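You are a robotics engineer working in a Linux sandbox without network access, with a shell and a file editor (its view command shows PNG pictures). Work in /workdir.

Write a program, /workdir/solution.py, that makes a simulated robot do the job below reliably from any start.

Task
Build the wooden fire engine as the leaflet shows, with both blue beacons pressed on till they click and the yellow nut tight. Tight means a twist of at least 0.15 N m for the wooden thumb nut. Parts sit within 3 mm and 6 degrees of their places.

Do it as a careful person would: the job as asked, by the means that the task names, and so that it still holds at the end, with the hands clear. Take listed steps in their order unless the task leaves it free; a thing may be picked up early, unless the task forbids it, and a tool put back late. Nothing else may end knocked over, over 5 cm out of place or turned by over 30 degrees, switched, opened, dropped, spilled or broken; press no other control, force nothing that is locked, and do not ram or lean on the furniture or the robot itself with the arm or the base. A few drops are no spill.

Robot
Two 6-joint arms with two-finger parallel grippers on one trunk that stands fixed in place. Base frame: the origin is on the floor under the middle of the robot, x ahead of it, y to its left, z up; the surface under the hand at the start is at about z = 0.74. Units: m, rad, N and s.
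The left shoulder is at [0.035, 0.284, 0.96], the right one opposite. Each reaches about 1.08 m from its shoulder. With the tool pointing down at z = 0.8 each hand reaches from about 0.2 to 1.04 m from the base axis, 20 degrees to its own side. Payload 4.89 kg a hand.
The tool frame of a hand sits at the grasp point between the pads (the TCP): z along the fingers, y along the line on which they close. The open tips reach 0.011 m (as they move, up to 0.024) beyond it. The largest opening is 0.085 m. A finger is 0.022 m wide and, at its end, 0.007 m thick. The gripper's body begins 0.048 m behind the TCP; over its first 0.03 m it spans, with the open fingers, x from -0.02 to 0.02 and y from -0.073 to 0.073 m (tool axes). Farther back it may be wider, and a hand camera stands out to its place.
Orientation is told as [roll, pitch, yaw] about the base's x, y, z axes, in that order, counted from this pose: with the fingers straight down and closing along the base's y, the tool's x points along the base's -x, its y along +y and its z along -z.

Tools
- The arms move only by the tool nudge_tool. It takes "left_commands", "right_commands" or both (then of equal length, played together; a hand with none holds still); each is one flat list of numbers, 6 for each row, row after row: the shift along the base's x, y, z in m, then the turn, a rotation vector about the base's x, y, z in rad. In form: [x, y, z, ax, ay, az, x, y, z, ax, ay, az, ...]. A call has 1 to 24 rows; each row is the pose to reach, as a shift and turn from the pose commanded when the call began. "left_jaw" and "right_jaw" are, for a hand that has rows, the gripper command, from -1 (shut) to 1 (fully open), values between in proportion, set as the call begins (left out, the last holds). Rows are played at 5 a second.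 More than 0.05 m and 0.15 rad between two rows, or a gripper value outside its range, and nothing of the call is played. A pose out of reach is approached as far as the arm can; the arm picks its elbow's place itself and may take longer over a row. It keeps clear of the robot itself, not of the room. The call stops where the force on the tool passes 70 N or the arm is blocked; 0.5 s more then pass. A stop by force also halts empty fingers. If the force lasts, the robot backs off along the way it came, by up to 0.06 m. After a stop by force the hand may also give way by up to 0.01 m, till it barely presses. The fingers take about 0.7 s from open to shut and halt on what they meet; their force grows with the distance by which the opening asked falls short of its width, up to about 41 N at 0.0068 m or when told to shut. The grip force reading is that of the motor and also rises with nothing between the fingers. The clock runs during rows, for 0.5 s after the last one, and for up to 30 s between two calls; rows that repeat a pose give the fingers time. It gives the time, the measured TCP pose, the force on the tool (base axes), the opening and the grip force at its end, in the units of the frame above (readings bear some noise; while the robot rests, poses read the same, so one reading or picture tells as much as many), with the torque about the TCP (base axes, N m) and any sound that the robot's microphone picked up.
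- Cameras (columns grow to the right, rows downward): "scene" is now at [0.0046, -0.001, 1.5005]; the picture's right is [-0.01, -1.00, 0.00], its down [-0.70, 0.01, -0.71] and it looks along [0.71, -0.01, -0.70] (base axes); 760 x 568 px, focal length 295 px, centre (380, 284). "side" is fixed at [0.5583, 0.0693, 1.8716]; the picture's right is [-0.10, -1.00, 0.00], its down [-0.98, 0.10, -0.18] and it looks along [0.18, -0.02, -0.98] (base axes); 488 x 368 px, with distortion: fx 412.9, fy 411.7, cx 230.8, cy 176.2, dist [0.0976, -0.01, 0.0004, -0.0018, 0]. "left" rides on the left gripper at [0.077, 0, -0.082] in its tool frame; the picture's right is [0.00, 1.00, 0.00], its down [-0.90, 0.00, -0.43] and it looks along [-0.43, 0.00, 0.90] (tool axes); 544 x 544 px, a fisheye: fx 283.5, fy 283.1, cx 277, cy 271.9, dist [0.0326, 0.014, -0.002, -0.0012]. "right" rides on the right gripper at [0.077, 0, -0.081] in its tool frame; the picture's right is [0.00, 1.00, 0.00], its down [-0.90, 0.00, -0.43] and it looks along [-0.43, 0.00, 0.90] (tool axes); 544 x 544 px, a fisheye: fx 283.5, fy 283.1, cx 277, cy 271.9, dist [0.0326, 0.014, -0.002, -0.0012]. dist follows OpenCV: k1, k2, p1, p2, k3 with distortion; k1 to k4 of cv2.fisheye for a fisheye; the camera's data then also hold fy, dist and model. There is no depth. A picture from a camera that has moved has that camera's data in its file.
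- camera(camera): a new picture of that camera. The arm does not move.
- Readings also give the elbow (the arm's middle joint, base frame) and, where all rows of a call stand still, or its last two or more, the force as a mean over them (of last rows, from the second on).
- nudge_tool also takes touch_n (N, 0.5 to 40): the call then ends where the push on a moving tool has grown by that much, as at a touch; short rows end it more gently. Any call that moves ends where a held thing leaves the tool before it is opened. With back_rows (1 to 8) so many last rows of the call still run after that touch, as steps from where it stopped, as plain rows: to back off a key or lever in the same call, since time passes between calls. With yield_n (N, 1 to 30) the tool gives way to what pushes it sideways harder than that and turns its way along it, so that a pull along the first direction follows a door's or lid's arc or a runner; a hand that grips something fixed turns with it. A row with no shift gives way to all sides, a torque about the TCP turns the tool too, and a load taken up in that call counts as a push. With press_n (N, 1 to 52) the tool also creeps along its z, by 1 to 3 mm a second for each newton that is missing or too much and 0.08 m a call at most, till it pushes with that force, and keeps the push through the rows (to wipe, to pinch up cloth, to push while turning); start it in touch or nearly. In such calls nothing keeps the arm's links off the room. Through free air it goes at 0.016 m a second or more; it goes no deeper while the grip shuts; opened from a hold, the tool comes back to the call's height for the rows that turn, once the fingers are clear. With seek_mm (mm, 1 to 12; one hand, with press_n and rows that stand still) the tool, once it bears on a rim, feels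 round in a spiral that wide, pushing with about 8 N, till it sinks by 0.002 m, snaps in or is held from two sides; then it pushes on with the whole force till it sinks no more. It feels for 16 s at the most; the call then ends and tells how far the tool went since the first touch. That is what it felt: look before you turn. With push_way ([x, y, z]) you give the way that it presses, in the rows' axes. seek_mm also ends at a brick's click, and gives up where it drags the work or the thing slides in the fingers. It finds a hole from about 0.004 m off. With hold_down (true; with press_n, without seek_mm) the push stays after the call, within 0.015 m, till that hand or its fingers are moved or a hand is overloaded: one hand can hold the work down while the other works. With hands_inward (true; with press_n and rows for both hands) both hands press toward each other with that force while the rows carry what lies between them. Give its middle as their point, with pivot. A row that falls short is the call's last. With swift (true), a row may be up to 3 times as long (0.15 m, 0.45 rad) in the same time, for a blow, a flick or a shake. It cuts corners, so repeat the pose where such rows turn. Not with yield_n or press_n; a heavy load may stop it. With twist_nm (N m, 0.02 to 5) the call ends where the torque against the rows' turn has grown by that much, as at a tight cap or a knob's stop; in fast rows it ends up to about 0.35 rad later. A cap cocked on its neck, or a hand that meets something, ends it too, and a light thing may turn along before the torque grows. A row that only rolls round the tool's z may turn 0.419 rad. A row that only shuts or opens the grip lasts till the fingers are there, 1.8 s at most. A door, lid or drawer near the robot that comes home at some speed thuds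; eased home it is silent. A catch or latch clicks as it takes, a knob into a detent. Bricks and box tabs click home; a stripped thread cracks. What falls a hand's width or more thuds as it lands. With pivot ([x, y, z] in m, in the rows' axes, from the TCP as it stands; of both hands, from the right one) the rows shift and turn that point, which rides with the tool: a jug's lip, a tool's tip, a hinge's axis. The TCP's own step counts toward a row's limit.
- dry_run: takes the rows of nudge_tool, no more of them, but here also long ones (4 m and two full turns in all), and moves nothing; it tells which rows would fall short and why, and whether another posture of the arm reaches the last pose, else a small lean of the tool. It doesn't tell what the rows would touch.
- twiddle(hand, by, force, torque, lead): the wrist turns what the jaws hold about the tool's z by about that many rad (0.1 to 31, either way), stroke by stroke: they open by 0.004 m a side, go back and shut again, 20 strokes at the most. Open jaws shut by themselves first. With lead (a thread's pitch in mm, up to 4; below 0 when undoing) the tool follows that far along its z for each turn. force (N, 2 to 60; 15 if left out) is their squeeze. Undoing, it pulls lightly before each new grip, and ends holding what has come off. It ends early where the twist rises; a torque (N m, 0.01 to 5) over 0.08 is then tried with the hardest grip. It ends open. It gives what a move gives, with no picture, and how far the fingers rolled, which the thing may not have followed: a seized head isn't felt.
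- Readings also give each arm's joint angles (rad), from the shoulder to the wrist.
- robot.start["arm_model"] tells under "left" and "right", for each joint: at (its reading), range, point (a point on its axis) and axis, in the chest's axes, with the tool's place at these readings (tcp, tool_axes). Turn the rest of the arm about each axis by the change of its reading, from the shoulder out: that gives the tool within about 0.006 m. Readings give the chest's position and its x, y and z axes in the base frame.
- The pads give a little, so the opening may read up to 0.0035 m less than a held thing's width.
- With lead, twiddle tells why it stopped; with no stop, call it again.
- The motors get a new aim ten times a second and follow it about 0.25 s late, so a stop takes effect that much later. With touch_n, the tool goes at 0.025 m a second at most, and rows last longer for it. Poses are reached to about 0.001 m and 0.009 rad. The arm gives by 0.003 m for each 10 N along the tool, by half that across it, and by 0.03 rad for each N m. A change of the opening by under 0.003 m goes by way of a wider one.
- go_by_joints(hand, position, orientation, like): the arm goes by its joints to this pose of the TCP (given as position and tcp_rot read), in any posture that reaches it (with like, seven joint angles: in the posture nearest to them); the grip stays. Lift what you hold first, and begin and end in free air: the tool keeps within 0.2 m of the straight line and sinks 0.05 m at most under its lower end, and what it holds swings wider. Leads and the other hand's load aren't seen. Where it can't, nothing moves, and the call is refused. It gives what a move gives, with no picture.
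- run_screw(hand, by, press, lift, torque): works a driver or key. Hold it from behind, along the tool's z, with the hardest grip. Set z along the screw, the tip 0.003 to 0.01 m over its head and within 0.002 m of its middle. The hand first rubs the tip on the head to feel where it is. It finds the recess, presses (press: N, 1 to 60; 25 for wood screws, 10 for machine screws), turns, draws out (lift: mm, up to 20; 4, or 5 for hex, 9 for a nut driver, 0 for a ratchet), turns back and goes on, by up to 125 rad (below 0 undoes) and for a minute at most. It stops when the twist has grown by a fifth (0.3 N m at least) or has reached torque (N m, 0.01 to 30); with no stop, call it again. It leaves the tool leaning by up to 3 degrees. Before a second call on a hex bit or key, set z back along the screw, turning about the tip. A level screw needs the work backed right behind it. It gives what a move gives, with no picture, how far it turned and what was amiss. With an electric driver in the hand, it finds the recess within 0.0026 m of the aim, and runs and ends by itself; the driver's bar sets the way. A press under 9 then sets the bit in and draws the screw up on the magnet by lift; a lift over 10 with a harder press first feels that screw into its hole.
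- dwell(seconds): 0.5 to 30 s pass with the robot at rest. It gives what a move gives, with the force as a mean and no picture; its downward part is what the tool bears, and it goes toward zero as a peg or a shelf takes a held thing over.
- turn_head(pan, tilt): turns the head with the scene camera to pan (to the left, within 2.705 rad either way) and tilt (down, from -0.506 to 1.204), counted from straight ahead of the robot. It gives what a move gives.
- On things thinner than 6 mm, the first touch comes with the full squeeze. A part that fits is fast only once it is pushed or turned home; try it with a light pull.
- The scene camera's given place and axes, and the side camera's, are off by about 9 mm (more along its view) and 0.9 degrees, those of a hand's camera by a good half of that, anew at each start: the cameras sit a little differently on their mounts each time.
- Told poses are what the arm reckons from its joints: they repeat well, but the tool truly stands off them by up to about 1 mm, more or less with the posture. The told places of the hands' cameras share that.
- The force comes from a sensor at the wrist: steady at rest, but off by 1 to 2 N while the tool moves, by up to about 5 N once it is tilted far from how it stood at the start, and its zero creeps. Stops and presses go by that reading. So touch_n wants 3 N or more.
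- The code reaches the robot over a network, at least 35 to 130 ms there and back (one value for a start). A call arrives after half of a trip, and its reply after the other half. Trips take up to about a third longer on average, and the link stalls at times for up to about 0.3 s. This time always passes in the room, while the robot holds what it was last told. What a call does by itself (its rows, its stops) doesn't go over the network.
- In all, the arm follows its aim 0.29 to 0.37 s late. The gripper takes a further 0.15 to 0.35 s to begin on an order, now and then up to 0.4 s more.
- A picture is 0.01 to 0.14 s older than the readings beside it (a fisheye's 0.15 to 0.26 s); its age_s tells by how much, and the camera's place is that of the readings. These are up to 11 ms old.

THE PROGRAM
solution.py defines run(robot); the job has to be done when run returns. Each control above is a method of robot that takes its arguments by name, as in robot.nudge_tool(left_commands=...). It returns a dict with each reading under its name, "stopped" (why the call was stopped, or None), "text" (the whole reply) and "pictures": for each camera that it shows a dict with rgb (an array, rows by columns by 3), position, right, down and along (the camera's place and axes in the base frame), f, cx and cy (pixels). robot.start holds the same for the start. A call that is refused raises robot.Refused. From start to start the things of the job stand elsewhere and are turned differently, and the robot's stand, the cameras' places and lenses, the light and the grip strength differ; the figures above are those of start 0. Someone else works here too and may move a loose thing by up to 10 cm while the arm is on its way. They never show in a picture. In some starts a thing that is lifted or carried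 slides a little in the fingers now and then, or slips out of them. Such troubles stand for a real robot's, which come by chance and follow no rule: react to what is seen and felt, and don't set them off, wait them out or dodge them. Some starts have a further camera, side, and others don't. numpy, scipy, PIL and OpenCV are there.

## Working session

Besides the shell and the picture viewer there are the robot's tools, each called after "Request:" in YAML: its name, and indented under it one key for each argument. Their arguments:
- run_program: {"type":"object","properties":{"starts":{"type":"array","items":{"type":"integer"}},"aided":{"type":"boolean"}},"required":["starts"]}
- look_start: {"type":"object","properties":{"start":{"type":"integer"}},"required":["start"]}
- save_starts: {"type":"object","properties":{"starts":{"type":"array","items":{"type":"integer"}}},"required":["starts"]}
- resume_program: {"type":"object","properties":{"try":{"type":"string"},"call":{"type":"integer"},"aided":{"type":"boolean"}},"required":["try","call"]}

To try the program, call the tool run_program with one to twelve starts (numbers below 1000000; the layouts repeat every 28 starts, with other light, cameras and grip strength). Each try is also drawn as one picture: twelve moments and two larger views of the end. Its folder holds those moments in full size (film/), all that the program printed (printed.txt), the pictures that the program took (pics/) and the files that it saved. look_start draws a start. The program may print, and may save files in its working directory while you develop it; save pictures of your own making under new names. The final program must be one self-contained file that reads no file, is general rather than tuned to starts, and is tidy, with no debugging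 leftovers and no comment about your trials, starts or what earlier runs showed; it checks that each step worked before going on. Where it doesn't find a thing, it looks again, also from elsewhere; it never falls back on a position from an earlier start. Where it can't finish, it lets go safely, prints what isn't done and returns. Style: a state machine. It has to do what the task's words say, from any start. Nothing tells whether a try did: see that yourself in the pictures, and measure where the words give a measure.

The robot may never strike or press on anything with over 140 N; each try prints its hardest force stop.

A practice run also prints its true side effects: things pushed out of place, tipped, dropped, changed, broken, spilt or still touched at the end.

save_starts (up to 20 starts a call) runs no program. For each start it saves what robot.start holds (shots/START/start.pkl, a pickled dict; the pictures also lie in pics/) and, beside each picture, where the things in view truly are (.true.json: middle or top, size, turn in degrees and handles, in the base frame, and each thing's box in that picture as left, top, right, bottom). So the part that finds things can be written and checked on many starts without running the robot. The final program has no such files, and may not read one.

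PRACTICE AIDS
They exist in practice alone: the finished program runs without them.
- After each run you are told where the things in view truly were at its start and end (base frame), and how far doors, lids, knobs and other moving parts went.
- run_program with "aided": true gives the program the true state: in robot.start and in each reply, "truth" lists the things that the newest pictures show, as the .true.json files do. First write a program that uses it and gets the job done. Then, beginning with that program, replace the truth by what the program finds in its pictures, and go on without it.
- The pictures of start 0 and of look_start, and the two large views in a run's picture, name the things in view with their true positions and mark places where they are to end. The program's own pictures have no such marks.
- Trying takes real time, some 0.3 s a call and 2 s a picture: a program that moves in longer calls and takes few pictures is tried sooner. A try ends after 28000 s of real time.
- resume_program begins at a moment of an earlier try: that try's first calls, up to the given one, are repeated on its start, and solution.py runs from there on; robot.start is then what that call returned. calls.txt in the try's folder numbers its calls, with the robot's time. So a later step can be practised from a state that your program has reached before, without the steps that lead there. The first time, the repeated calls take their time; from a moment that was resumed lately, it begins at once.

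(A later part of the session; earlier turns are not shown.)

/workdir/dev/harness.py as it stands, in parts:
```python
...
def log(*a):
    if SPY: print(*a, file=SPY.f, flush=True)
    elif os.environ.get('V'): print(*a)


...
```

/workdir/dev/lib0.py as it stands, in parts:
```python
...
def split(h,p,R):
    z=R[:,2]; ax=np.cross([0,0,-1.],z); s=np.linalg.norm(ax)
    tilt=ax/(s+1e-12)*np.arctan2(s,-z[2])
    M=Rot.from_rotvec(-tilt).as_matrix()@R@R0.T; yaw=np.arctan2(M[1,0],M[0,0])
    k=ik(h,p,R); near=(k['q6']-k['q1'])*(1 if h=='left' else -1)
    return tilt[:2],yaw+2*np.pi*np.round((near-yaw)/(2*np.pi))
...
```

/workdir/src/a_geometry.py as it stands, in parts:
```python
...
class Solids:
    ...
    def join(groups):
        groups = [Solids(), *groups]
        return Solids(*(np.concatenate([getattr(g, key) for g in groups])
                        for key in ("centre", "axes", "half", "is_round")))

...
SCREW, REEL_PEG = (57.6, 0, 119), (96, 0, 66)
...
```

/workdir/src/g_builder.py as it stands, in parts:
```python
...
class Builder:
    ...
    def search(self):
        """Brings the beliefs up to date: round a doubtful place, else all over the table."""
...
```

Request:
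run_program:
  starts: [201,203,206,209,211,212,213,215,217,219,221,223]
  aided: false

```text
start 201: the program ran to its end; ended at 2064 s after 684 calls; force stops 0; side effects: none; picture: runs/031_start201/film.png
truly, at the start (base frame, m): fire engine chassis middle [0.865, -0.12, 0.808], turned -90.0 degrees; cab block middle [0.901, 0.107, 0.753], turned 28.0 degrees; cab wall middle [0.838, 0.238, 0.759], turned 74.0 degrees; cab roof middle [0.663, 0.154, 0.745], turned 22.0 degrees; firefighter figure middle [1.007, 0.194, 0.77], turned 100.0 degrees; firefighter figure middle [0.961, -0.226, 0.77], turned -160.0 degrees; water tank block middle [0.656, -0.116, 0.758], turned 8.0 degrees; locker block middle [0.737, -0.204, 0.758], turned 74.0 degrees; deck board middle [0.944, -0.389, 0.745], turned 5.0 degrees; ladder rest middle [1.039, 0.267, 0.747], turned -20.0 degrees; turntable ring middle [0.651, -0.32, 0.747], turned 169.0 degrees; toy ladder middle [0.769, -0.033, 0.746], turned 95.0 degrees; hose reel middle [0.744, -0.358, 0.753], turned 55.0 degrees; blue beacon middle [0.811, 0.14, 0.75], turned 23.0 degrees; blue beacon middle [0.785, 0.073, 0.75], turned -60.0 degrees; wooden thumb nut middle [0.756, 0.258, 0.748], turned -14.0 degrees
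truly, at the end (base frame, m): fire engine chassis middle [0.868, -0.113, 0.808], turned -89.0 degrees; cab block middle [0.866, -0.006, 0.789], turned -89.0 degrees; cab wall middle [0.866, -0.026, 0.821], turned 91.0 degrees; cab roof middle [0.866, -0.015, 0.845], turned -89.0 degrees; firefighter figure middle [0.865, 0.009, 0.806], turned 41.0 degrees; firefighter figure middle [0.871, -0.248, 0.792], turned 142.0 degrees; water tank block middle [0.867, -0.089, 0.794], turned -89.0 degrees; locker block middle [0.868, -0.157, 0.794], turned 91.0 degrees; deck board middle [0.868, -0.123, 0.817], turned 91.0 degrees; ladder rest middle [0.866, -0.071, 0.829], turned -89.0 degrees; turntable ring middle [0.87, -0.175, 0.829], turned 168.0 degrees; toy ladder middle [0.869, -0.123, 0.842], turned 91.0 degrees; hose reel middle [0.87, -0.213, 0.789], turned 57.0 degrees; blue beacon middle [0.882, -0.026, 0.862], turned 24.0 degrees; blue beacon middle [0.85, -0.026, 0.862], turned -89.0 degrees; wooden thumb nut middle [0.869, -0.175, 0.856], turned 7.0 degrees
step 7: no proper hold on the water tank
The fire engine is built.
1:0 2:0 3:0 4:-0 5:0 6:0 7:0 8:1 9:1 10:-0 11:-0 >ladder 12:0 13:6 T-0.03 T0.00 T0.00 T-0.02 T0.03 T0.02 T0.00 T0.35 14:0 15:1 cpu 197

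start 203: the program did not end by itself; ended at 266 s after 107 calls; force stops 0; side effects: none; picture: runs/031_start203/film.png
truly, at the start (base frame, m): fire engine chassis middle [0.865, 0.03, 0.808], turned -90.0 degrees; cab block middle [0.674, 0.341, 0.753], turned -125.0 degrees; cab wall middle [0.691, 0.196, 0.759], turned 92.0 degrees; cab roof middle [0.857, 0.454, 0.745], turned -59.0 degrees; firefighter figure middle [0.934, 0.182, 0.77], turned 45.0 degrees; firefighter figure middle [0.76, -0.095, 0.77], turned 37.0 degrees; water tank block middle [0.676, 0.038, 0.758], turned 65.0 degrees; locker block middle [0.866, -0.177, 0.758], turned 95.0 degrees; deck board middle [0.72, -0.297, 0.745], turned 123.0 degrees; ladder rest middle [0.834, 0.33, 0.747], turned 99.0 degrees; turntable ring middle [0.689, -0.056, 0.747], turned -8.0 degrees; toy ladder middle [0.764, 0.032, 0.746], turned -85.0 degrees; hose reel middle [0.837, -0.287, 0.753], turned 117.0 degrees; blue beacon middle [0.763, 0.168, 0.75], turned -167.0 degrees; blue beacon middle [1.034, 0.483, 0.75], turned 28.0 degrees; wooden thumb nut middle [0.94, 0.045, 0.748], turned 1.0 degrees
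truly, at the end (base frame, m): fire engine chassis middle [0.865, 0.03, 0.808], turned -90.0 degrees; cab block middle [0.865, 0.137, 0.789], turned -90.0 degrees; cab wall middle [0.691, 0.196, 0.759], turned 92.0 degrees; cab roof middle [0.857, 0.454, 0.745], turned -59.0 degrees; firefighter figure middle [0.934, 0.182, 0.77], turned 45.0 degrees; firefighter figure middle [0.76, -0.095, 0.77], turned 37.0 degrees; water tank block middle [0.676, 0.038, 0.758], turned 65.0 degrees; locker block middle [0.866, -0.177, 0.758], turned 95.0 degrees; deck board middle [0.72, -0.297, 0.745], turned 123.0 degrees; ladder rest middle [0.834, 0.33, 0.747], turned 99.0 degrees; turntable ring middle [0.689, -0.056, 0.747], turned -8.0 degrees; toy ladder middle [0.764, 0.032, 0.746], turned -85.0 degrees; hose reel middle [0.837, -0.287, 0.753], turned 117.0 degrees; blue beacon middle [0.763, 0.168, 0.75], turned -167.0 degrees; blue beacon middle [1.034, 0.483, 0.75], turned 28.0 degrees; wooden thumb nut middle [0.94, 0.045, 0.748], turned 1.0 degrees

start 206: the program ran to its end; ended at 2336 s after 775 calls; force stops 0; side effects: none; picture: runs/031_start206/film.png
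truly, at the start (base frame, m): fire engine chassis middle [0.865, -0.12, 0.808], turned -90.0 degrees; cab block middle [0.919, 0.17, 0.753], turned 109.0 degrees; cab wall middle [0.797, 0.158, 0.759], turned -133.0 degrees; cab roof middle [0.948, 0.358, 0.745], turned 92.0 degrees; firefighter figure middle [0.693, 0.125, 0.77], turned 158.0 degrees; firefighter figure middle [0.744, -0.424, 0.77], turned -26.0 degrees; water tank block middle [0.911, -0.381, 0.758], turned 140.0 degrees; locker block middle [0.913, -0.58, 0.758], turned -44.0 degrees; deck board middle [0.711, -0.347, 0.745], turned -173.0 degrees; ladder rest middle [0.651, -0.269, 0.747], turned -55.0 degrees; turntable ring middle [0.769, -0.527, 0.747], turned 135.0 degrees; toy ladder middle [0.707, -0.119, 0.746], turned -79.0 degrees; hose reel middle [0.955, -0.155, 0.753], turned -17.0 degrees; blue beacon middle [0.788, 0.252, 0.75], turned -106.0 degrees; blue beacon middle [0.776, -0.021, 0.75], turned 162.0 degrees; wooden thumb nut middle [0.714, 0.241, 0.748], turned 160.0 degrees
truly, at the end (base frame, m): fire engine chassis middle [0.866, -0.115, 0.808], turned -90.0 degrees; cab block middle [0.866, -0.008, 0.789], turned -90.0 degrees; cab wall middle [0.865, -0.027, 0.821], turned -90.0 degrees; cab roof middle [0.866, -0.017, 0.845], turned -90.0 degrees; firefighter figure middle [0.866, -0.25, 0.792], turned -78.0 degrees; firefighter figure middle [0.865, 0.008, 0.806], turned -136.0 degrees; water tank block middle [0.866, -0.09, 0.794], turned 90.0 degrees; locker block middle [0.866, -0.158, 0.794], turned -90.0 degrees; deck board middle [0.865, -0.125, 0.817], turned -90.0 degrees; ladder rest middle [0.865, -0.072, 0.829], turned -90.0 degrees; turntable ring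 middle [0.866, -0.177, 0.829], turned 134.0 degrees; toy ladder middle [0.865, -0.124, 0.842], turned -90.0 degrees; hose reel middle [0.866, -0.214, 0.789], turned 89.0 degrees; blue beacon middle [0.849, -0.027, 0.862], turned -94.0 degrees; blue beacon middle [0.881, -0.027, 0.862], turned 160.0 degrees; wooden thumb nut middle [0.866, -0.176, 0.856], turned 128.0 degrees
step 2: the firefighter slipped out of the fingers
step 2: the firefighter slipped out of the fingers
step 2: the firefighter slipped out of the fingers
step 6: the beacon isn't where it was
The fire engine is built.
1:0 >firefighter >firefighter 2:0 3:0 4:0 5:1 6:0 7:0 8:1 9:1 10:-0 11:0 12:-0 13:7 T0.03 T-0.03 T-0.02 T-0.01 T0.01 T0.01 T0.03 T0.28 14:-0 >firefighter >firefighter 15:0 cpu 227

start 209: the program ran to its end; ended at 2192 s after 701 calls; force stops 0; side effects: none; picture: runs/031_start209/film.png
truly, at the start (base frame, m): fire engine chassis middle [0.865, -0.02, 0.808], turned -90.0 degrees; cab block middle [0.715, 0.401, 0.753], turned 104.0 degrees; cab wall middle [0.865, 0.211, 0.759], turned 28.0 degrees; cab roof middle [0.703, 0.287, 0.745], turned -63.0 degrees; firefighter figure middle [0.912, 0.285, 0.77], turned -14.0 degrees; firefighter figure middle [0.783, -0.201, 0.77], turned -27.0 degrees; water tank block middle [0.664, -0.286, 0.758], turned -87.0 degrees; locker block middle [0.758, -0.335, 0.758], turned -70.0 degrees; deck board middle [0.943, -0.092, 0.745], turned -92.0 degrees; ladder rest middle [0.681, 0.011, 0.747], turned 128.0 degrees; turntable ring middle [0.721, 0.163, 0.747], turned -79.0 degrees; toy ladder middle [0.77, -0.017, 0.746], turned -95.0 degrees; hose reel middle [0.684, -0.165, 0.753], turned 33.0 degrees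; blue beacon middle [0.809, 0.091, 0.75], turned 33.0 degrees; blue beacon middle [0.783, 0.155, 0.75], turned -33.0 degrees; wooden thumb nut middle [0.946, 0.038, 0.748], turned -128.0 degrees
truly, at the end (base frame, m): fire engine chassis middle [0.864, -0.021, 0.808], turned -90.0 degrees; cab block middle [0.865, 0.087, 0.789], turned -90.0 degrees; cab wall middle [0.865, 0.066, 0.821], turned 90.0 degrees; cab roof middle [0.865, 0.077, 0.845], turned -90.0 degrees; firefighter figure middle [0.865, 0.102, 0.806], turned -14.0 degrees; firefighter figure middle [0.863, -0.155, 0.792], turned 3.0 degrees; water tank block middle [0.865, 0.004, 0.794], turned -90.0 degrees; locker block middle [0.864, -0.064, 0.794], turned -91.0 degrees; deck board middle [0.864, -0.03, 0.817], turned -90.0 degrees; ladder rest middle [0.865, 0.021, 0.829], turned 89.0 degrees; turntable ring middle [0.864, -0.083, 0.829], turned -98.0 degrees; toy ladder middle [0.865, -0.03, 0.842], turned -90.0 degrees; hose reel middle [0.864, -0.12, 0.789], turned 22.0 degrees; blue beacon middle [0.849, 0.067, 0.862], turned 33.0 degrees; blue beacon middle [0.881, 0.067, 0.862], turned -20.0 degrees; wooden thumb nut middle [0.864, -0.082, 0.856], turned -170.0 degrees
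The fire engine is built.
1:-0 2:1 >nut 3:0 4:0 5:0 >beacon 6:0 7:-0 >board 8:2 9:0 10:-0 11:-0 >ladder 12:0 13:7 T0.01 T0.02 T-0.01 T-0.05 T-0.01 T0.03 T-0.02 T0.25 14:2 15:-0 cpu 304

start 211: the program ran to its end; ended at 2020 s after 668 calls; force stops 0; side effects: none; picture: runs/031_start211/film.png
truly, at the start (base frame, m): fire engine chassis middle [0.865, 0.03, 0.808], turned -90.0 degrees; cab block middle [0.633, 0.272, 0.753], turned 80.0 degrees; cab wall middle [0.762, 0.382, 0.759], turned 152.0 degrees; cab roof middle [0.974, 0.219, 0.745], turned 17.0 degrees; firefighter figure middle [0.731, 0.22, 0.77], turned 36.0 degrees; firefighter figure middle [0.788, -0.243, 0.77], turned -53.0 degrees; water tank block middle [0.67, 0.091, 0.758], turned -108.0 degrees; locker block middle [0.872, -0.255, 0.758], turned -31.0 degrees; deck board middle [0.968, -0.15, 0.745], turned 92.0 degrees; ladder rest middle [0.86, 0.252, 0.747], turned 155.0 degrees; turntable ring middle [0.978, -0.389, 0.747], turned -109.0 degrees; toy ladder middle [0.778, -0.058, 0.746], turned -87.0 degrees; hose reel middle [0.665, -0.212, 0.753], turned 54.0 degrees; blue beacon middle [0.835, 0.398, 0.75], turned -50.0 degrees; blue beacon middle [1.068, 0.342, 0.75], turned -99.0 degrees; wooden thumb nut middle [0.691, 0.17, 0.748], turned 164.0 degrees
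truly, at the end (base frame, m): fire engine chassis middle [0.866, 0.03, 0.808], turned -90.0 degrees; cab block middle [0.866, 0.137, 0.789], turned -90.0 degrees; cab wall middle [0.866, 0.117, 0.821], turned 90.0 degrees; cab roof middle [0.866, 0.128, 0.845], turned -90.0 degrees; firefighter figure middle [0.865, 0.153, 0.806], turned 37.0 degrees; firefighter figure middle [0.867, -0.104, 0.792], turned -23.0 degrees; water tank block middle [0.865, 0.054, 0.794], turned -89.0 degrees; locker block middle [0.866, -0.014, 0.794], turned -90.0 degrees; deck board middle [0.866, 0.021, 0.817], turned 90.0 degrees; ladder rest middle [0.866, 0.072, 0.829], turned 90.0 degrees; turntable ring middle [0.867, -0.032, 0.829], turned -112.0 degrees; toy ladder middle [0.866, 0.02, 0.842], turned -90.0 degrees; hose reel middle [0.866, -0.07, 0.789], turned 56.0 degrees; blue beacon middle [0.881, 0.117, 0.862], turned -50.0 degrees; blue beacon middle [0.849, 0.117, 0.862], turned -68.0 degrees; wooden thumb nut middle [0.866, -0.032, 0.856], turned 133.0 degrees
The fire engine is built.
1:0 2:-0 3:0 4:0 5:1 6:0 7:-0 8:1 9:-0 10:-0 11:-0 12:0 13:7 T0.02 T-0.03 T0.00 T0.02 T-0.03 T-0.01 T0.01 T0.23 14:0 15:1 cpu 180

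start 212: the program ran to its end; ended at 2292 s after 772 calls; force stops 4, the hardest at 88 N; side effects: none; picture: runs/031_start212/film.png
truly, at the start (base frame, m): fire engine chassis middle [0.865, 0.03, 0.808], turned -90.0 degrees; cab block middle [0.954, 0.373, 0.753], turned 97.0 degrees; cab wall middle [0.885, 0.23, 0.759], turned 53.0 degrees; cab roof middle [0.986, 0.018, 0.745], turned 107.0 degrees; firefighter figure middle [0.791, 0.237, 0.77], turned 143.0 degrees; firefighter figure middle [0.951, -0.349, 0.77], turned 65.0 degrees; water tank block middle [0.663, -0.258, 0.758], turned 154.0 degrees; locker block middle [0.682, -0.135, 0.758], turned 121.0 degrees; deck board middle [0.885, -0.252, 0.745], turned -18.0 degrees; ladder rest middle [0.719, 0.259, 0.747], turned 180.0 degrees; turntable ring middle [0.719, -0.387, 0.747], turned 1.0 degrees; toy ladder middle [0.702, 0.15, 0.746], turned -146.0 degrees; hose reel middle [0.955, -0.151, 0.753], turned -104.0 degrees; blue beacon middle [0.741, 0.374, 0.75], turned 130.0 degrees; blue beacon middle [0.967, 0.24, 0.75], turned 74.0 degrees; wooden thumb nut middle [0.779, 0.299, 0.748], turned -83.0 degrees
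truly, at the end (base frame, m): fire engine chassis middle [0.64, -0.033, 0.799], turned 168.0 degrees; cab block middle [0.746, -0.055, 0.789], turned 168.0 degrees; cab wall middle [0.723, -0.05, 0.819], turned -12.0 degrees; cab roof middle [0.732, -0.052, 0.844], turned 168.0 degrees; firefighter figure middle [0.759, -0.058, 0.808], turned 45.0 degrees; firefighter figure middle [0.951, -0.349, 0.77], turned 65.0 degrees; water tank block middle [0.664, -0.037, 0.786], turned -12.0 degrees; locker block middle [0.598, -0.025, 0.78], turned -11.0 degrees; deck board middle [0.63, -0.031, 0.806], turned -11.0 degrees; ladder rest middle [0.679, -0.041, 0.823], turned -142.0 degrees; turntable ring middle [0.578, -0.02, 0.814], turned -94.0 degrees; toy ladder middle [0.627, -0.031, 0.831], turned 169.0 degrees; hose reel middle [0.955, -0.151, 0.753], turned -104.0 degrees; blue beacon middle [0.717, -0.065, 0.86], turned 28.0 degrees; blue beacon middle [0.723, -0.034, 0.86], turned -26.0 degrees; wooden thumb nut middle [0.575, -0.02, 0.845], turned -53.0 degrees
step 4: the cab roof has shifted
step 7: the water tank isn't where it was
step 13: the nut isn't on its seat
step 13: the nut isn't where it was
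step 13: no way to the nut
step 13: the nut isn't where it was
step 13: the engine isn't to be seen
step 13: the engine isn't to be seen
step 13: the engine isn't to be seen
step 13: the engine isn't to be seen
step 13: the engine isn't to be seen
Not in place: nut, hose reel, firefighter
1:0 2:1 3:-0 >roof 4:-0 5:-0 6:-0 7:0 8:1 9:0 10:-0 11:0 12:0 13:7 T0.02 T-0.01 propped:nut/0 >nut propped:nut/0 >nut propped:nut/0 >nut missing['nut'] missing['nut'] missing['nut'] missing['nut'] missing['nut'] missing['nut'] cpu 256

start 213: the simulator could not run this start; take another

start 215: the simulator could not run this start; take another

start 217: the program ran to its end; ended at 2537 s after 883 calls; force stops 0; side effects: none; picture: runs/031_start217/film.png
truly, at the start (base frame, m): fire engine chassis middle [0.865, -0.12, 0.808], turned -90.0 degrees; cab block middle [0.646, 0.163, 0.753], turned 33.0 degrees; cab wall middle [0.927, 0.302, 0.759], turned -140.0 degrees; cab roof middle [0.889, 0.128, 0.745], turned -82.0 degrees; firefighter figure middle [0.857, 0.225, 0.77], turned 145.0 degrees; firefighter figure middle [0.886, -0.527, 0.77], turned 8.0 degrees; water tank block middle [0.766, -0.143, 0.758], turned 177.0 degrees; locker block middle [0.647, -0.324, 0.758], turned -97.0 degrees; deck board middle [0.674, -0.514, 0.745], turned 56.0 degrees; ladder rest middle [0.765, 0.23, 0.747], turned -22.0 degrees; turntable ring middle [0.853, -0.381, 0.747], turned -24.0 degrees; toy ladder middle [0.642, -0.05, 0.746], turned -102.0 degrees; hose reel middle [0.722, -0.246, 0.753], turned 114.0 degrees; blue beacon middle [0.928, 0.035, 0.75], turned 145.0 degrees; blue beacon middle [0.809, 0.086, 0.75], turned -163.0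 degrees; wooden thumb nut middle [0.958, -0.165, 0.748], turned 77.0 degrees
truly, at the end (base frame, m): fire engine chassis middle [0.865, -0.122, 0.808], turned -90.0 degrees; cab block middle [0.865, -0.014, 0.789], turned -90.0 degrees; cab wall middle [0.865, -0.035, 0.821], turned 91.0 degrees; cab roof middle [0.865, -0.023, 0.845], turned -90.0 degrees; firefighter figure middle [0.866, -0.257, 0.792], turned -143.0 degrees; firefighter figure middle [0.865, 0.002, 0.806], turned 9.0 degrees; water tank block middle [0.866, -0.097, 0.794], turned 90.0 degrees; locker block middle [0.866, -0.166, 0.794], turned -90.0 degrees; deck board middle [0.866, -0.132, 0.817], turned 90.0 degrees; ladder rest middle [0.866, -0.079, 0.829], turned -90.0 degrees; turntable ring middle [0.865, -0.183, 0.829], turned -23.0 degrees; toy ladder middle [0.866, -0.131, 0.842], turned -90.0 degrees; hose reel middle [0.866, -0.222, 0.789], turned 112.0 degrees; blue beacon middle [0.849, -0.035, 0.862], turned -124.0 degrees; blue beacon middle [0.881, -0.034, 0.862], turned -160.0 degrees; wooden thumb nut middle [0.866, -0.183, 0.856], turned 10.0 degrees
step 2: the firefighter won't go on
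step 2: the firefighter slipped out of the fingers
step 7: the water tank slipped out of the fingers
step 9: the deck board slipped out of the fingers
step 15: the firefighter slipped out of the fingers
step 15: the firefighter slipped out of the fingers
step 15: no proper hold on the firefighter
The fire engine is built.
1:0 2:28 2:27 2:28 2:28 2:28 2:27 2:28 2:-0 3:0 4:-0 5:0 6:-0 7:0 8:4 9:0 10:0 11:0 12:0 13:8 T0.02 T-0.02 T0.02 T0.02 T-0.02 T-0.00 T-0.00 T0.23 14:0 >firefighter >firefighter >firefighter >firefighter 15:-0 cpu 225

start 219: the program ran to its end; ended at 2043 s after 673 calls; force stops 0; side effects: none; picture: runs/031_start219/film.png
truly, at the start (base frame, m): fire engine chassis middle [0.863, 0.104, 0.808], turned -92.0 degrees; cab block middle [0.987, 0.396, 0.753], turned -45.0 degrees; cab wall middle [0.89, 0.433, 0.759], turned 82.0 degrees; cab roof middle [0.667, 0.438, 0.745], turned -136.0 degrees; firefighter figure middle [0.975, 0.13, 0.77], turned -66.0 degrees; firefighter figure middle [0.611, 0.126, 0.77], turned -51.0 degrees; water tank block middle [0.964, 0.023, 0.758], turned 74.0 degrees; locker block middle [0.8, -0.168, 0.758], turned 85.0 degrees; deck board middle [0.917, -0.25, 0.745], turned 62.0 degrees; ladder rest middle [0.648, 0.277, 0.747], turned -68.0 degrees; turntable ring middle [0.81, 0.091, 0.747], turned -79.0 degrees; toy ladder middle [0.658, -0.051, 0.746], turned -117.0 degrees; hose reel middle [0.767, -0.256, 0.753], turned 42.0 degrees; blue beacon middle [0.753, 0.052, 0.75], turned 157.0 degrees; blue beacon middle [0.803, 0.345, 0.75], turned 142.0 degrees; wooden thumb nut middle [0.683, 0.186, 0.748], turned 62.0 degrees
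truly, at the end (base frame, m): fire engine chassis middle [0.868, 0.112, 0.808], turned -90.0 degrees; cab block middle [0.867, 0.22, 0.789], turned -90.0 degrees; cab wall middle [0.867, 0.199, 0.821], turned 90.0 degrees; cab roof middle [0.867, 0.211, 0.845], turned -90.0 degrees; firefighter figure middle [0.869, -0.022, 0.792], turned -96.0 degrees; firefighter figure middle [0.867, 0.236, 0.806], turned -51.0 degrees; water tank block middle [0.867, 0.137, 0.794], turned 91.0 degrees; locker block middle [0.867, 0.069, 0.794], turned 90.0 degrees; deck board middle [0.868, 0.103, 0.817], turned 90.0 degrees; ladder rest middle [0.868, 0.155, 0.829], turned -90.0 degrees; turntable ring middle [0.868, 0.051, 0.829], turned -67.0 degrees; toy ladder middle [0.867, 0.103, 0.842], turned -90.0 degrees; hose reel middle [0.868, 0.013, 0.789], turned 42.0 degrees; blue beacon middle [0.851, 0.2, 0.862], turned 157.0 degrees; blue beacon middle [0.883, 0.2, 0.862], turned 144.0 degrees; wooden thumb nut middle [0.868, 0.051, 0.856], turned 70.0 degrees
The fire engine is built.
1:0 2:-0 3:-0 4:-0 5:-0 6:0 7:0 8:-0 9:1 10:-0 11:1 12:0 13:6 T0.02 T-0.02 T0.00 T0.00 T-0.02 T0.01 T0.03 T0.28 14:-0 15:0 cpu 182

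start 221: the program did not end by itself; ended at 101 s after 45 calls; force stops 0; side effects: none; picture: runs/031_start221/film.png
truly, at the start (base frame, m): fire engine chassis middle [0.865, -0.07, 0.808], turned -90.0 degrees; cab block middle [0.975, 0.004, 0.753], turned -89.0 degrees; cab wall middle [0.704, 0.281, 0.759], turned 16.0 degrees; cab roof middle [0.758, 0.085, 0.745], turned -7.0 degrees; firefighter figure middle [0.67, 0.147, 0.77], turned 175.0 degrees; firefighter figure middle [0.713, -0.22, 0.77], turned 28.0 degrees; water tank block middle [0.967, -0.24, 0.758], turned -69.0 degrees; locker block middle [0.945, -0.37, 0.758], turned 83.0 degrees; deck board middle [0.801, -0.453, 0.745], turned 66.0 degrees; ladder rest middle [0.993, 0.276, 0.747], turned -147.0 degrees; turntable ring middle [0.776, -0.228, 0.747], turned 174.0 degrees; toy ladder middle [0.735, -0.05, 0.746], turned 63.0 degrees; hose reel middle [0.739, -0.345, 0.753], turned -1.0 degrees; blue beacon middle [0.677, 0.193, 0.75], turned -4.0 degrees; blue beacon middle [0.627, -0.014, 0.75], turned -39.0 degrees; wooden thumb nut middle [0.923, 0.146, 0.748], turned -43.0 degrees
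truly, at the end (base frame, m): fire engine chassis middle [0.865, -0.07, 0.808], turned -90.0 degrees; cab block middle [0.975, 0.004, 0.753], turned -89.0 degrees; cab wall middle [0.704, 0.281, 0.759], turned 16.0 degrees; cab roof middle [0.758, 0.085, 0.745], turned -7.0 degrees; firefighter figure middle [0.67, 0.147, 0.77], turned 175.0 degrees; firefighter figure middle [0.713, -0.22, 0.77], turned 28.0 degrees; water tank block middle [0.967, -0.24, 0.758], turned -69.0 degrees; locker block middle [0.945, -0.37, 0.758], turned 83.0 degrees; deck board middle [0.801, -0.453, 0.745], turned 66.0 degrees; ladder rest middle [0.993, 0.276, 0.747], turned -147.0 degrees; turntable ring middle [0.776, -0.228, 0.747], turned 174.0 degrees; toy ladder middle [0.735, -0.05, 0.746], turned 63.0 degrees; hose reel middle [0.739, -0.345, 0.753], turned -1.0 degrees; blue beacon middle [0.677, 0.193, 0.75], turned -4.0 degrees; blue beacon middle [0.627, -0.014, 0.75], turned -39.0 degrees; wooden thumb nut middle [0.923, 0.146, 0.748], turned -43.0 degrees

start 223: the program ran to its end; ended at 2048 s after 696 calls; force stops 0; side effects: none; picture: runs/031_start223/film.png
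truly, at the start (base frame, m): fire engine chassis middle [0.814, -0.041, 0.808], turned -75.0 degrees; cab block middle [1.006, 0.282, 0.753], turned 37.0 degrees; cab wall middle [0.876, 0.41, 0.759], turned 30.0 degrees; cab roof middle [0.833, 0.187, 0.745], turned 131.0 degrees; firefighter figure middle [0.647, 0.197, 0.77], turned -104.0 degrees; firefighter figure middle [0.751, -0.274, 0.77], turned 121.0 degrees; water tank block middle [0.681, -0.428, 0.758], turned -59.0 degrees; locker block middle [0.944, -0.144, 0.758], turned -47.0 degrees; deck board middle [0.912, -0.404, 0.745], turned -63.0 degrees; ladder rest middle [0.697, -0.049, 0.747], turned 58.0 degrees; turntable ring middle [0.688, -0.226, 0.747], turned 15.0 degrees; toy ladder middle [0.864, 0.048, 0.746], turned 78.0 degrees; hose reel middle [0.893, -0.233, 0.753], turned -102.0 degrees; blue beacon middle [0.881, 0.273, 0.75], turned -148.0 degrees; blue beacon middle [0.693, 0.135, 0.75], turned -31.0 degrees; wooden thumb nut middle [1.095, 0.28, 0.748], turned 40.0 degrees
truly, at the end (base frame, m): fire engine chassis middle [0.811, -0.039, 0.808], turned -76.0 degrees; cab block middle [0.785, 0.065, 0.789], turned -75.0 degrees; cab wall middle [0.789, 0.046, 0.821], turned 104.0 degrees; cab roof middle [0.787, 0.056, 0.845], turned -76.0 degrees; firefighter figure middle [0.781, 0.081, 0.806], turned -105.0 degrees; firefighter figure middle [0.845, -0.17, 0.792], turned 90.0 degrees; water tank block middle [0.806, -0.016, 0.794], turned -76.0 degrees; locker block middle [0.823, -0.081, 0.794], turned -76.0 degrees; deck board middle [0.814, -0.049, 0.817], turned -76.0 degrees; ladder rest middle [0.801, 0.002, 0.829], turned 105.0 degrees; turntable ring middle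 [0.827, -0.099, 0.829], turned 14.0 degrees; toy ladder middle [0.814, -0.048, 0.842], turned 104.0 degrees; hose reel middle [0.836, -0.136, 0.789], turned -98.0 degrees; blue beacon middle [0.805, 0.05, 0.862], turned -146.0 degrees; blue beacon middle [0.774, 0.042, 0.862], turned -31.0 degrees; wooden thumb nut middle [0.827, -0.099, 0.856], turned 22.0 degrees
The fire engine is built.
1:-0 2:0 3:-0 4:0 5:0 6:-0 7:0 8:0 9:1 10:-0 11:-0 >ladder 12:0 >nut 13:7 T-0.04 T0.04 T0.00 T-0.02 T-0.01 T0.03 T-0.00 T0.34 14:0 15:0 cpu 193
```

```bash
cd /workdir; for s in 203 221; do ls runs/031_start$s; tail -n 3 runs/031_start$s/printed.txt; tail -n 4 runs/031_start$s/log.txt | cut -c1-200; tail -n 2 runs/031_start$s/calls.txt | cut -c1-200; done; free -m; cat /sys/fs/cgroup/memory.max /sys/fs/cgroup/memory.events /sys/fs/cgroup/memory.peak 2>/dev/null
```

```text
at
calls.txt
film
film.png
log.txt
pics
printed.txt
solution.py
views
JOB firefighter left seat cost 0.8 lean/cant [10.  0.] tool [ 0.    1.21 53.94] twist 0 open 0.038 slide [0. 0. 0.] goal [0.86 0.15 0.78]
== APPROACH step 2 cpu 50
#106 265.1 l rows13 {'left_jaw': -0.118} [0.7603, -0.0946, 0.8799] [-0.004, 0.176, 1.831] M [0.8, -1.13, 0.11] T [0.23, 0.12, 0.03] w 0.0372 0.1  
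#107 camera left
106 265.1 s nudge_tool
107 265.5 s camera
at
calls.txt
film
film.png
log.txt
pics
printed.txt
solution.py
#45 camera left
chassis [0.78 0.88 0.87 0.84 0.85 0.87 0.87 0.86 0.87 0.88]
missing [] [('engine after 0 steps', array([864.77, -74.11, 740.29]), -90, 0), ('leaflet', array([1043.74,  -26.  ,  740.  ]), -3, 0), ('carton', array([1187.74,  399.  ,  740.  ]), -2, 0), ('cab roof
== CHOOSE step 1 cpu 32
44 100.3 s nudge_tool
45 100.5 s camera
               total        used        free      shared  buff/cache   available
Mem:            3984         389        3341          13         490        3595
Swap:              0           0           0
```

```bash
cd /workdir; ./lg 031_start212 13 | grep -E '^(==| on seat| track| stray|JOB|SETBACK|missing)|force' | cut -c1-170 | head -70
```

```text
== CHOOSE step 13
JOB nut left seat cost 0.1 lean/cant [15. 0.] tool [0. 3.63 28.23] twist 0 open 0.044 slide [0. 0. 0.] goal [0.86 -0.03 0.85]
== APPROACH step 13
 track engine after 12 steps [0.69 0.64] [-0.03 -1.33 -0.16 -0.11 0.01 1.96]
 track nut [0.84 0.79] [-0.05 0.95 -0.02 0.01 0. 0.12]
== GRASP step 13
== CARRY step 13
== ALIGN step 13
 track engine after 12 steps [0.8 0.75] [0.01 1.32 0.12 0.43 -0.51 -0.45]
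== LOWER step 13
== RELEASE step 13
== CHECK step 13
 track engine after 12 steps [0.78 0.73] [0.25 0.46 -0.23 -1.11 1.1 2.96]
 on seat nut [-0.3 -0.53 -0.08 0.01 1.46 -2.94] [0.78 0.98]
== SCREW step 13
== CHECK step 13
 track engine after 12 steps [0.81 0.76] [0.31 -0.13 -0.05 0.79 0. 2.85]
 on seat nut [-0.53 -0.41 -0.45 -1.26 -0.65 -19.33] [0.79 0.98]
== SCREW step 13
== CHECK step 13
 track engine after 12 steps [0.08 0.08] [0.25 1.4 -0.05 -0.29 -0.67 -7.56]
 track engine after 12 steps [0.1 0.11] [0.43 0.09 -0.16 -0.01 -0.84 -1.1 ]
SETBACK the nut isn't on its seat
== SEARCH step 13
 track hose reel [0.88 0.83] [-0. -0.83 -0.07 0.01 0.02 -0. ]
 track engine after 12 steps [0.09 0.09] [0.18 0.33 0.24 -0.48 -0.92 -3.72]
 track engine after 12 steps [0.77 0.72] [0.77 0.31 0.1 0.01 -0.81 1.06]
 stray nut 0.82
missing [] [('engine after 12 steps' array([881.52 27.93 740.1 ]) -107 0) ('leaflet' array([1071.56 -1.  740. ]) 0 0) ('carton' array([1188.56 498.  740. ]) 177 0) ('hose
== CHOOSE step 13
JOB nut right spot cost 0.2 lean/cant [9.66 0.06] tool [0. 2.39 27.74] twist 0 open 0.044 slide [0. 0. 0.] goal [0.72 0.02 0.74]
== APPROACH step 13
 track nut [0.81 0.76] [-0.05 -0.02 -1.66 -19.02 -25.41 -11.59]
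== GRASP step 13
== SET_DOWN step 13
#536 1659.0 r rows19 [0.7634 -0.0113 0.8748] [-0.018 0.211 2.674] F [-2.8 1.6 -0.7] w 0.0276 43.4 stopped in row 9 (right hand): the force on the tool passed its limit at
== CHOOSE step 13
JOB nut right seat cost 0.1 lean/cant [10. 0.] tool [0. 2.39 27.74] twist 0 open 0.044 slide [0. 0. 0.] goal [0.86 -0.03 0.85]
== APPROACH step 13
 track engine after 12 steps [0. -0.05] [-0.4 -0.77 -0.11 -0.07 0.8 8.55]
 track nut [0. -0.05] [0.78 0.23 0. 0. 0. -123.73]
SETBACK the nut isn't where it was
== SEARCH step 13
 track hose reel [0.88 0.83] [0.27 -0.28 -0.01 0.02 0.02 -0. ]
 track nut [0. -0.05] [0.57 1.26 -0.02 -0.01 -0. 9.32]
 track engine after 12 steps [0.01 -0.05] [0.54 -0.46 -0.48 0.11 0.67 -23.63]
 track engine after 12 steps [0.77 0.72] [0.24 -0.13 0.11 0.52 -2.76 -6.01]
 stray nut 0.81
missing [] [('engine after 12 steps' array([812.09 -7.98 740.11]) 163 0) ('leaflet' array([1071.56 -1.  740. ]) 0 0) ('carton' array([1188.56 498.  740. ]) 177 0) ('hose 
== CHOOSE step 13
JOB nut left spot cost 0.1 lean/cant [14.9 -0.95] tool [0. 3.63 28.23] twist 0 open 0.044 slide [0. 0. 0.] goal [0.64 -0.1 0.74]
== APPROACH step 13
 track nut [0.82 0.77] [0.19 0.09 -1.65 -10.84 8.73 16.32]
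== GRASP step 13
== SET_DOWN step 13
#557 1726.0 l rows20 [0.6638 -0.0231 0.8708] [-0.019 0.291 1.379] F [-1.1 -1.5 -2.5] w 0.0276 44.0 stopped in row 9 (left hand): the force on the tool passed its limit at
== CHOOSE step 13
JOB nut left seat cost 1.1 lean/cant [10. 0.] tool [0. 6.39 27.74] twist 0 open 0.039 slide [0. 0. 0.] goal [0.76 0.01 0.85]
== APPROACH step 13
#562 1740.9 l rows11 {'left_jaw': -0.082} [0.6662 -0.0355 0.8383] [0.049 0.173 -1.749] F [-3.8 -2.1 11.3] w 0.0499 21.9 stopped in row 10 (left hand): the force on the to
SETBACK no way to the nut
== SEARCH step 13
 track hose reel [0.87 0.82] [0.02 0.77 0.11 0. -0. -0. ]
 track firefighter [0.79 0.74] [-0.01 0.63 -0.09 0. 0.04 -0. ]
 track nut [0. -0.05] [-3.99 0.46 -0.01 0. 0. 23.23]
 track engine after 12 steps [0.02 -0. ] [-1.07 1.22 0.43 0.06 2.64 9.2 ]
 track engine after 12 steps [0.78 0.73] [-0.22 -1.02 0.59 -1.58 0.12 8.24]
 stray nut 0.78
missing [] [('engine after 12 steps' array([759.78 -31.02 740.59]) 163 0) ('leaflet' array([1071.56 -1.  740. ]) 0 0) ('carton' array([1188.56 498.  740. ]) 177 0) ('hose
== CHOOSE step 13
```

```bash
cd /workdir; ./lg 031_start212 13 | awk '/== SCREW/{n++} n==2' | grep -vE 'suspect|camera' | cut -c1-190 | head -52; grep -E '^#(536|557)' runs/031_start212/log.txt | cut -c1-50; dmesg 2>/dev/null | grep -i -E 'oom|killed' | tail -4 | cut -c1-220
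```

```text
== SCREW step 13
#498 1544.1 r rows24 {'right_jaw': -0.012} [0.8648 -0.0285 0.9196] [0.009 -0.007 -0.264] F [-0.1 1.1 0.8] w 0.0416 0.1 
#499 1549.9 r rows24 {'right_jaw': -0.012} [0.866 -0.0285 0.9113] [0.003 0.002 2.346] F [0.2 0.5 1.3] w 0.0416 0.1 
#500 1551.9 r rows5 {'right_jaw': -0.012} [0.8658 -0.0284 0.911] [0.0 -0.004 2.602] M [-0.1 0.69 1.41] w 0.0416 0.1 
#501 1555.1 r rows11 {'touch_n': 5} [0.8656 -0.0288 0.8765] [-0.003 0.003 2.603] M [-0.43 1.18 1.48] w 0.0416 0.1 
#502 1557.1 r rows5 [0.8655 -0.0287 0.8756] [-0.003 0.003 2.603] M [-0.55 1.28 1.27] w 0.0416 0.0 
#503 1560.4 r rows5 {'right_jaw': -1.0} [0.8658 -0.0287 0.8753] [0.0 -0.004 2.602] M [-0.55 0.84 1.22] w 0.0276 43.4 
#504 1566.3 r rows24 {'twist_nm': 0.08} [0.8662 -0.0288 0.8748] [-0.005 0.004 0.085] F [0.0 0.8 -0.6] w 0.0276 44.1 
#505 1568.3 r rows5 [0.866 -0.0284 0.8748] [-0.005 0.002 0.085] M [-0.59 0.85 -1.51] w 0.0276 43.9 
 notch 48 [0.34 -2.17 -2.77] -0.032
#506 1577.3 r rows24 {'twist_nm': 0.08} [0.866 -0.0286 0.8759] [0.008 -0.005 -2.421] F [-1.2 0.6 0.2] w 0.0276 43.7 
#507 1579.3 r rows5 [0.8662 -0.0286 0.8754] [0.005 0.002 -2.428] M [-0.49 0.71 -0.18] w 0.0276 43.4 
 notch 96 [0.35 -0.23 -1.45] -0.020
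#508 1580.8 r rows2 {'twist_nm': 0.08} [0.8664 -0.029 0.8741] [0.0 0.005 -2.634] F [-1.1 1.0 0.7] w 0.0276 43.4 
#509 1582.7 r rows5 [0.8648 -0.0277 0.8745] [0.0 -0.003 -2.632] M [-0.19 0.43 0.83] w 0.0276 44.2 
 notch 100 [0.67 -0.44 -0.44] -0.011
#510 1585.8 r rows4 {'right_jaw': -0.012} [0.8648 -0.0276 0.8753] [0.0 -0.003 -2.634] M [-0.15 0.86 0.3] w 0.0424 0.1 
#511 1587.1 r rows2 [0.8649 -0.0275 0.8977] [0.0 -0.001 -2.634] F [-0.9 0.7 1.0] w 0.0424 0.1 
#512 1589.1 r rows5 [0.8646 -0.0274 0.9284] [0.004 0.016 -2.634] M [0.01 0.97 1.07] w 0.0424 0.0 
== CHECK step 13
 track engine after 12 steps [0.08 0.08] [0.25 1.4 -0.05 -0.29 -0.67 -7.56]
#514 1596.0 r rows24 [0.8345 0.0026 0.9287] [0.0 -0.171 -1.019] F [0.3 0.4 1.1] w 0.0424 0.0 
#515 1598.1 r rows5 [0.8306 0.0061 0.9304] [-0.007 -0.202 -0.784] M [0.13 1.34 0.74] w 0.0424 0.0 
#517 1603.2 r rows17 [0.831 -0.0632 0.9308] [0.004 -0.202 0.784] M [-0.09 1.24 0.96] w 0.0424 0.0 
#519 1609.5 r rows24 [0.8461 -0.0282 0.9296] [0.004 0.149 -3.14] M [0.01 0.48 1.25] w 0.0424 0.1 
#520 1610.7 r rows1 [0.846 -0.0283 0.9295] [-0.004 0.148 3.141] F [-0.1 0.5 1.6] w 0.0424 0.1 
 track engine after 12 steps [0.1 0.11] [0.43 0.09 -0.16 -0.01 -0.84 -1.1 ]
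SETBACK the nut isn't on its seat
== SEARCH step 13
#522 1618.1 r rows24 [0.8349 -0.0044 0.9294] [0.004 -0.093 0.405] F [-0.3 0.6 1.1] w 0.0424 0.0 
#523 1621.7 r rows13 [0.8307 0.0066 0.9299] [-0.002 -0.194 -0.784] M [-0.09 0.99 0.91] w 0.0424 0.1 
#525 1626.5 r rows17 [0.8307 -0.0631 0.9304] [-0.004 -0.204 0.78] M [0.28 1.48 1.37] w 0.0424 0.1 
#527 1632.8 r rows24 [0.8471 -0.0281 0.9302] [0.007 0.148 -3.137] M [-0.08 0.46 0.83] w 0.0424 0.0 
#528 1634.0 r rows1 [0.846 -0.0283 0.9301] [-0.002 0.15 -3.138] F [-0.3 1.5 0.9] w 0.0424 0.1 
 track hose reel [0.88 0.83] [-0. -0.83 -0.07 0.01 0.02 -0. ]
 track engine after 12 steps [0.09 0.09] [0.18 0.33 0.24 -0.48 -0.92 -3.72]
 track engine after 12 steps [0.77 0.72] [0.77 0.31 0.1 0.01 -0.81 1.06]
 stray nut 0.82
missing [] [('engine after 12 steps' array([881.52 27.93 740.1 ]) -107 0) ('leaflet' array([1071.56 -1.  740. ]) 0 0) ('carton' array([1188.56 498.  740. ]) 177 0) ('hose reel' array([954.29
== CHOOSE step 13
JOB nut right spot cost 0.2 lean/cant [9.66 0.06] tool [0. 2.39 27.74] twist 0 open 0.044 slide [0. 0. 0.] goal [0.72 0.02 0.74]
== APPROACH step 13
#530 1646.6 r rows9 {'right_jaw': 0.035} [0.8631 -0.0262 0.9223] [0.0 0.17 2.611] M [-0.18 0.84 1.18] w 0.0445 0.0 
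 track nut [0.81 0.76] [-0.05 -0.02 -1.66 -19.02 -25.41 -11.59]
== GRASP step 13
#532 1648.7 r rows3 [0.8616 -0.0259 0.9117] [0.005 0.202 2.592] M [0.61 1.1 1.17] w 0.0445 0.1 
#533 1652.2 r rows13 {'touch_n': 4} [0.8614 -0.0258 0.8794] [0.005 0.202 2.6] M [0.16 0.78 1.07] w 0.0445 0.0 
#534 1654.8 r rows5 {'right_jaw': -1.0} [0.8615 -0.0258 0.8796] [0.005 0.202 2.6] M [0.38 0.63 1.26] w 0.0276 43.7 
#535 1656.3 r rows3 [0.8614 -0.0262 0.9038] [0.007 0.199 2.602] F [0.1 1.4 -6.6] w 0.0276 43.8 
== SET_DOWN step 13
#536 1659.0 r rows19 [0.7634 -0.0113 0.8748] [-0.018 0.211 2.674] F [-2.8 1.6 -0.7] w 0.0276 43.4 stopped in row 9 (right hand): the force on the tool passed its limit at 87 {'stops so far':
#537 1660.5 r rows24 {'touch_n': 3} [0.7652 -0.0116 0.8748] [-0.019 0.218 2.674] F [-0.8 1.3 -3.0] w 0.0276 44.0 TOUCH3ops so far': '1 the hardest at 87 N'}
#536 1659.0 r rows19  [0.7634, -0.0113, 0.8748] [-
#557 1726.0 l rows20  [0.6638, -0.0231, 0.8708] [-
```

```bash
cd /workdir; python - <<'E'
import re,glob,numpy as np
for f in sorted(glob.glob('runs/031_*/log.txt')):
    L=open(f).read(); out=[]
    for s in L.split('== SCREW')[1:]:
        N=re.findall(r'notch (\d+) \[([^]]*)\] (\S+)',s); z=[float(x[1].split()[2]) for x in N]
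        t=re.search(r'track engine.*?\] \[([^]]*)\]',s)
        out.append('%s y%.1f'%(','.join('%.0f'%v for v in z[:3]),float(t[1].split()[5])*.0573))
    if out: print(f[9:17],' | '.join(out))
E
```

```text
start201 -1,-0 y0.2 | -0,3,3 y0.3 | 3,4,5 y0.7 | -2,-1,-2 y0.1 | 0,-0,-1 y-0.0 | -0,-1,-0 y0.1 | 0,3,3 y-0.0 | 0,0,-1 y-0.2
start206 -4,-3 y0.3 | 2,3,2 y0.3 | -1,0,0 y-0.1 | 0,3,6 y0.2 | 2,6,9 y-0.0 | 4,6,11 y-0.2 | 4,7,10 y0.3 | 3,2,10 y-0.3
start209 3,4,6 y-0.1 | 2,2,2 y-0.0 | 0,-0,1 y0.1 | 2,3,5 y0.0 | -0,-2,-2 y-0.0 | 2,3,3 y-0.1 | -0,-1,-1 y-0.2 | -0,0,2 y-0.3
start211 0,0,-0 y-0.0 | 0,-0,-0 y0.1 | 3,3,3 y-0.1 | 0,-0,0 y0.0 | 2,6,10 y0.1 | 3,4,3 y0.0 | 2,3,2 y0.2 | 2,10,16 y-0.1
start212 4,3,4 y0.2 | -3,-1,-0 y-0.4
start217 2,3 y-0.1 | -0,-2,-2 y0.1 | 4,4,4 y0.2 | 3,3,3 y0.2 | 5,5,6 y-0.1 | -1,-1,-1 y0.0 | 0,0,-0 y0.0 | 0,0,0 y-0.3
start219 0,-1,-1 y0.5 | 2,3,5 y0.2 | 3,4,4 y0.2 | 4,5,5 y0.1 | 2,3,5 y0.5 | -0,-0,-0 y0.1 | 5,7,10 y0.5 | 0,2,2 y-0.4
start223 -0,2 y-0.0 | 0,4,5 y0.1 | -3,-3,-3 y-0.4 | -0,2,3 y0.0 | 3,3,3 y0.1 | 3,5,8 y-0.1 | 3,3,4 y-0.3 | 0,0,-1 y-0.3
```

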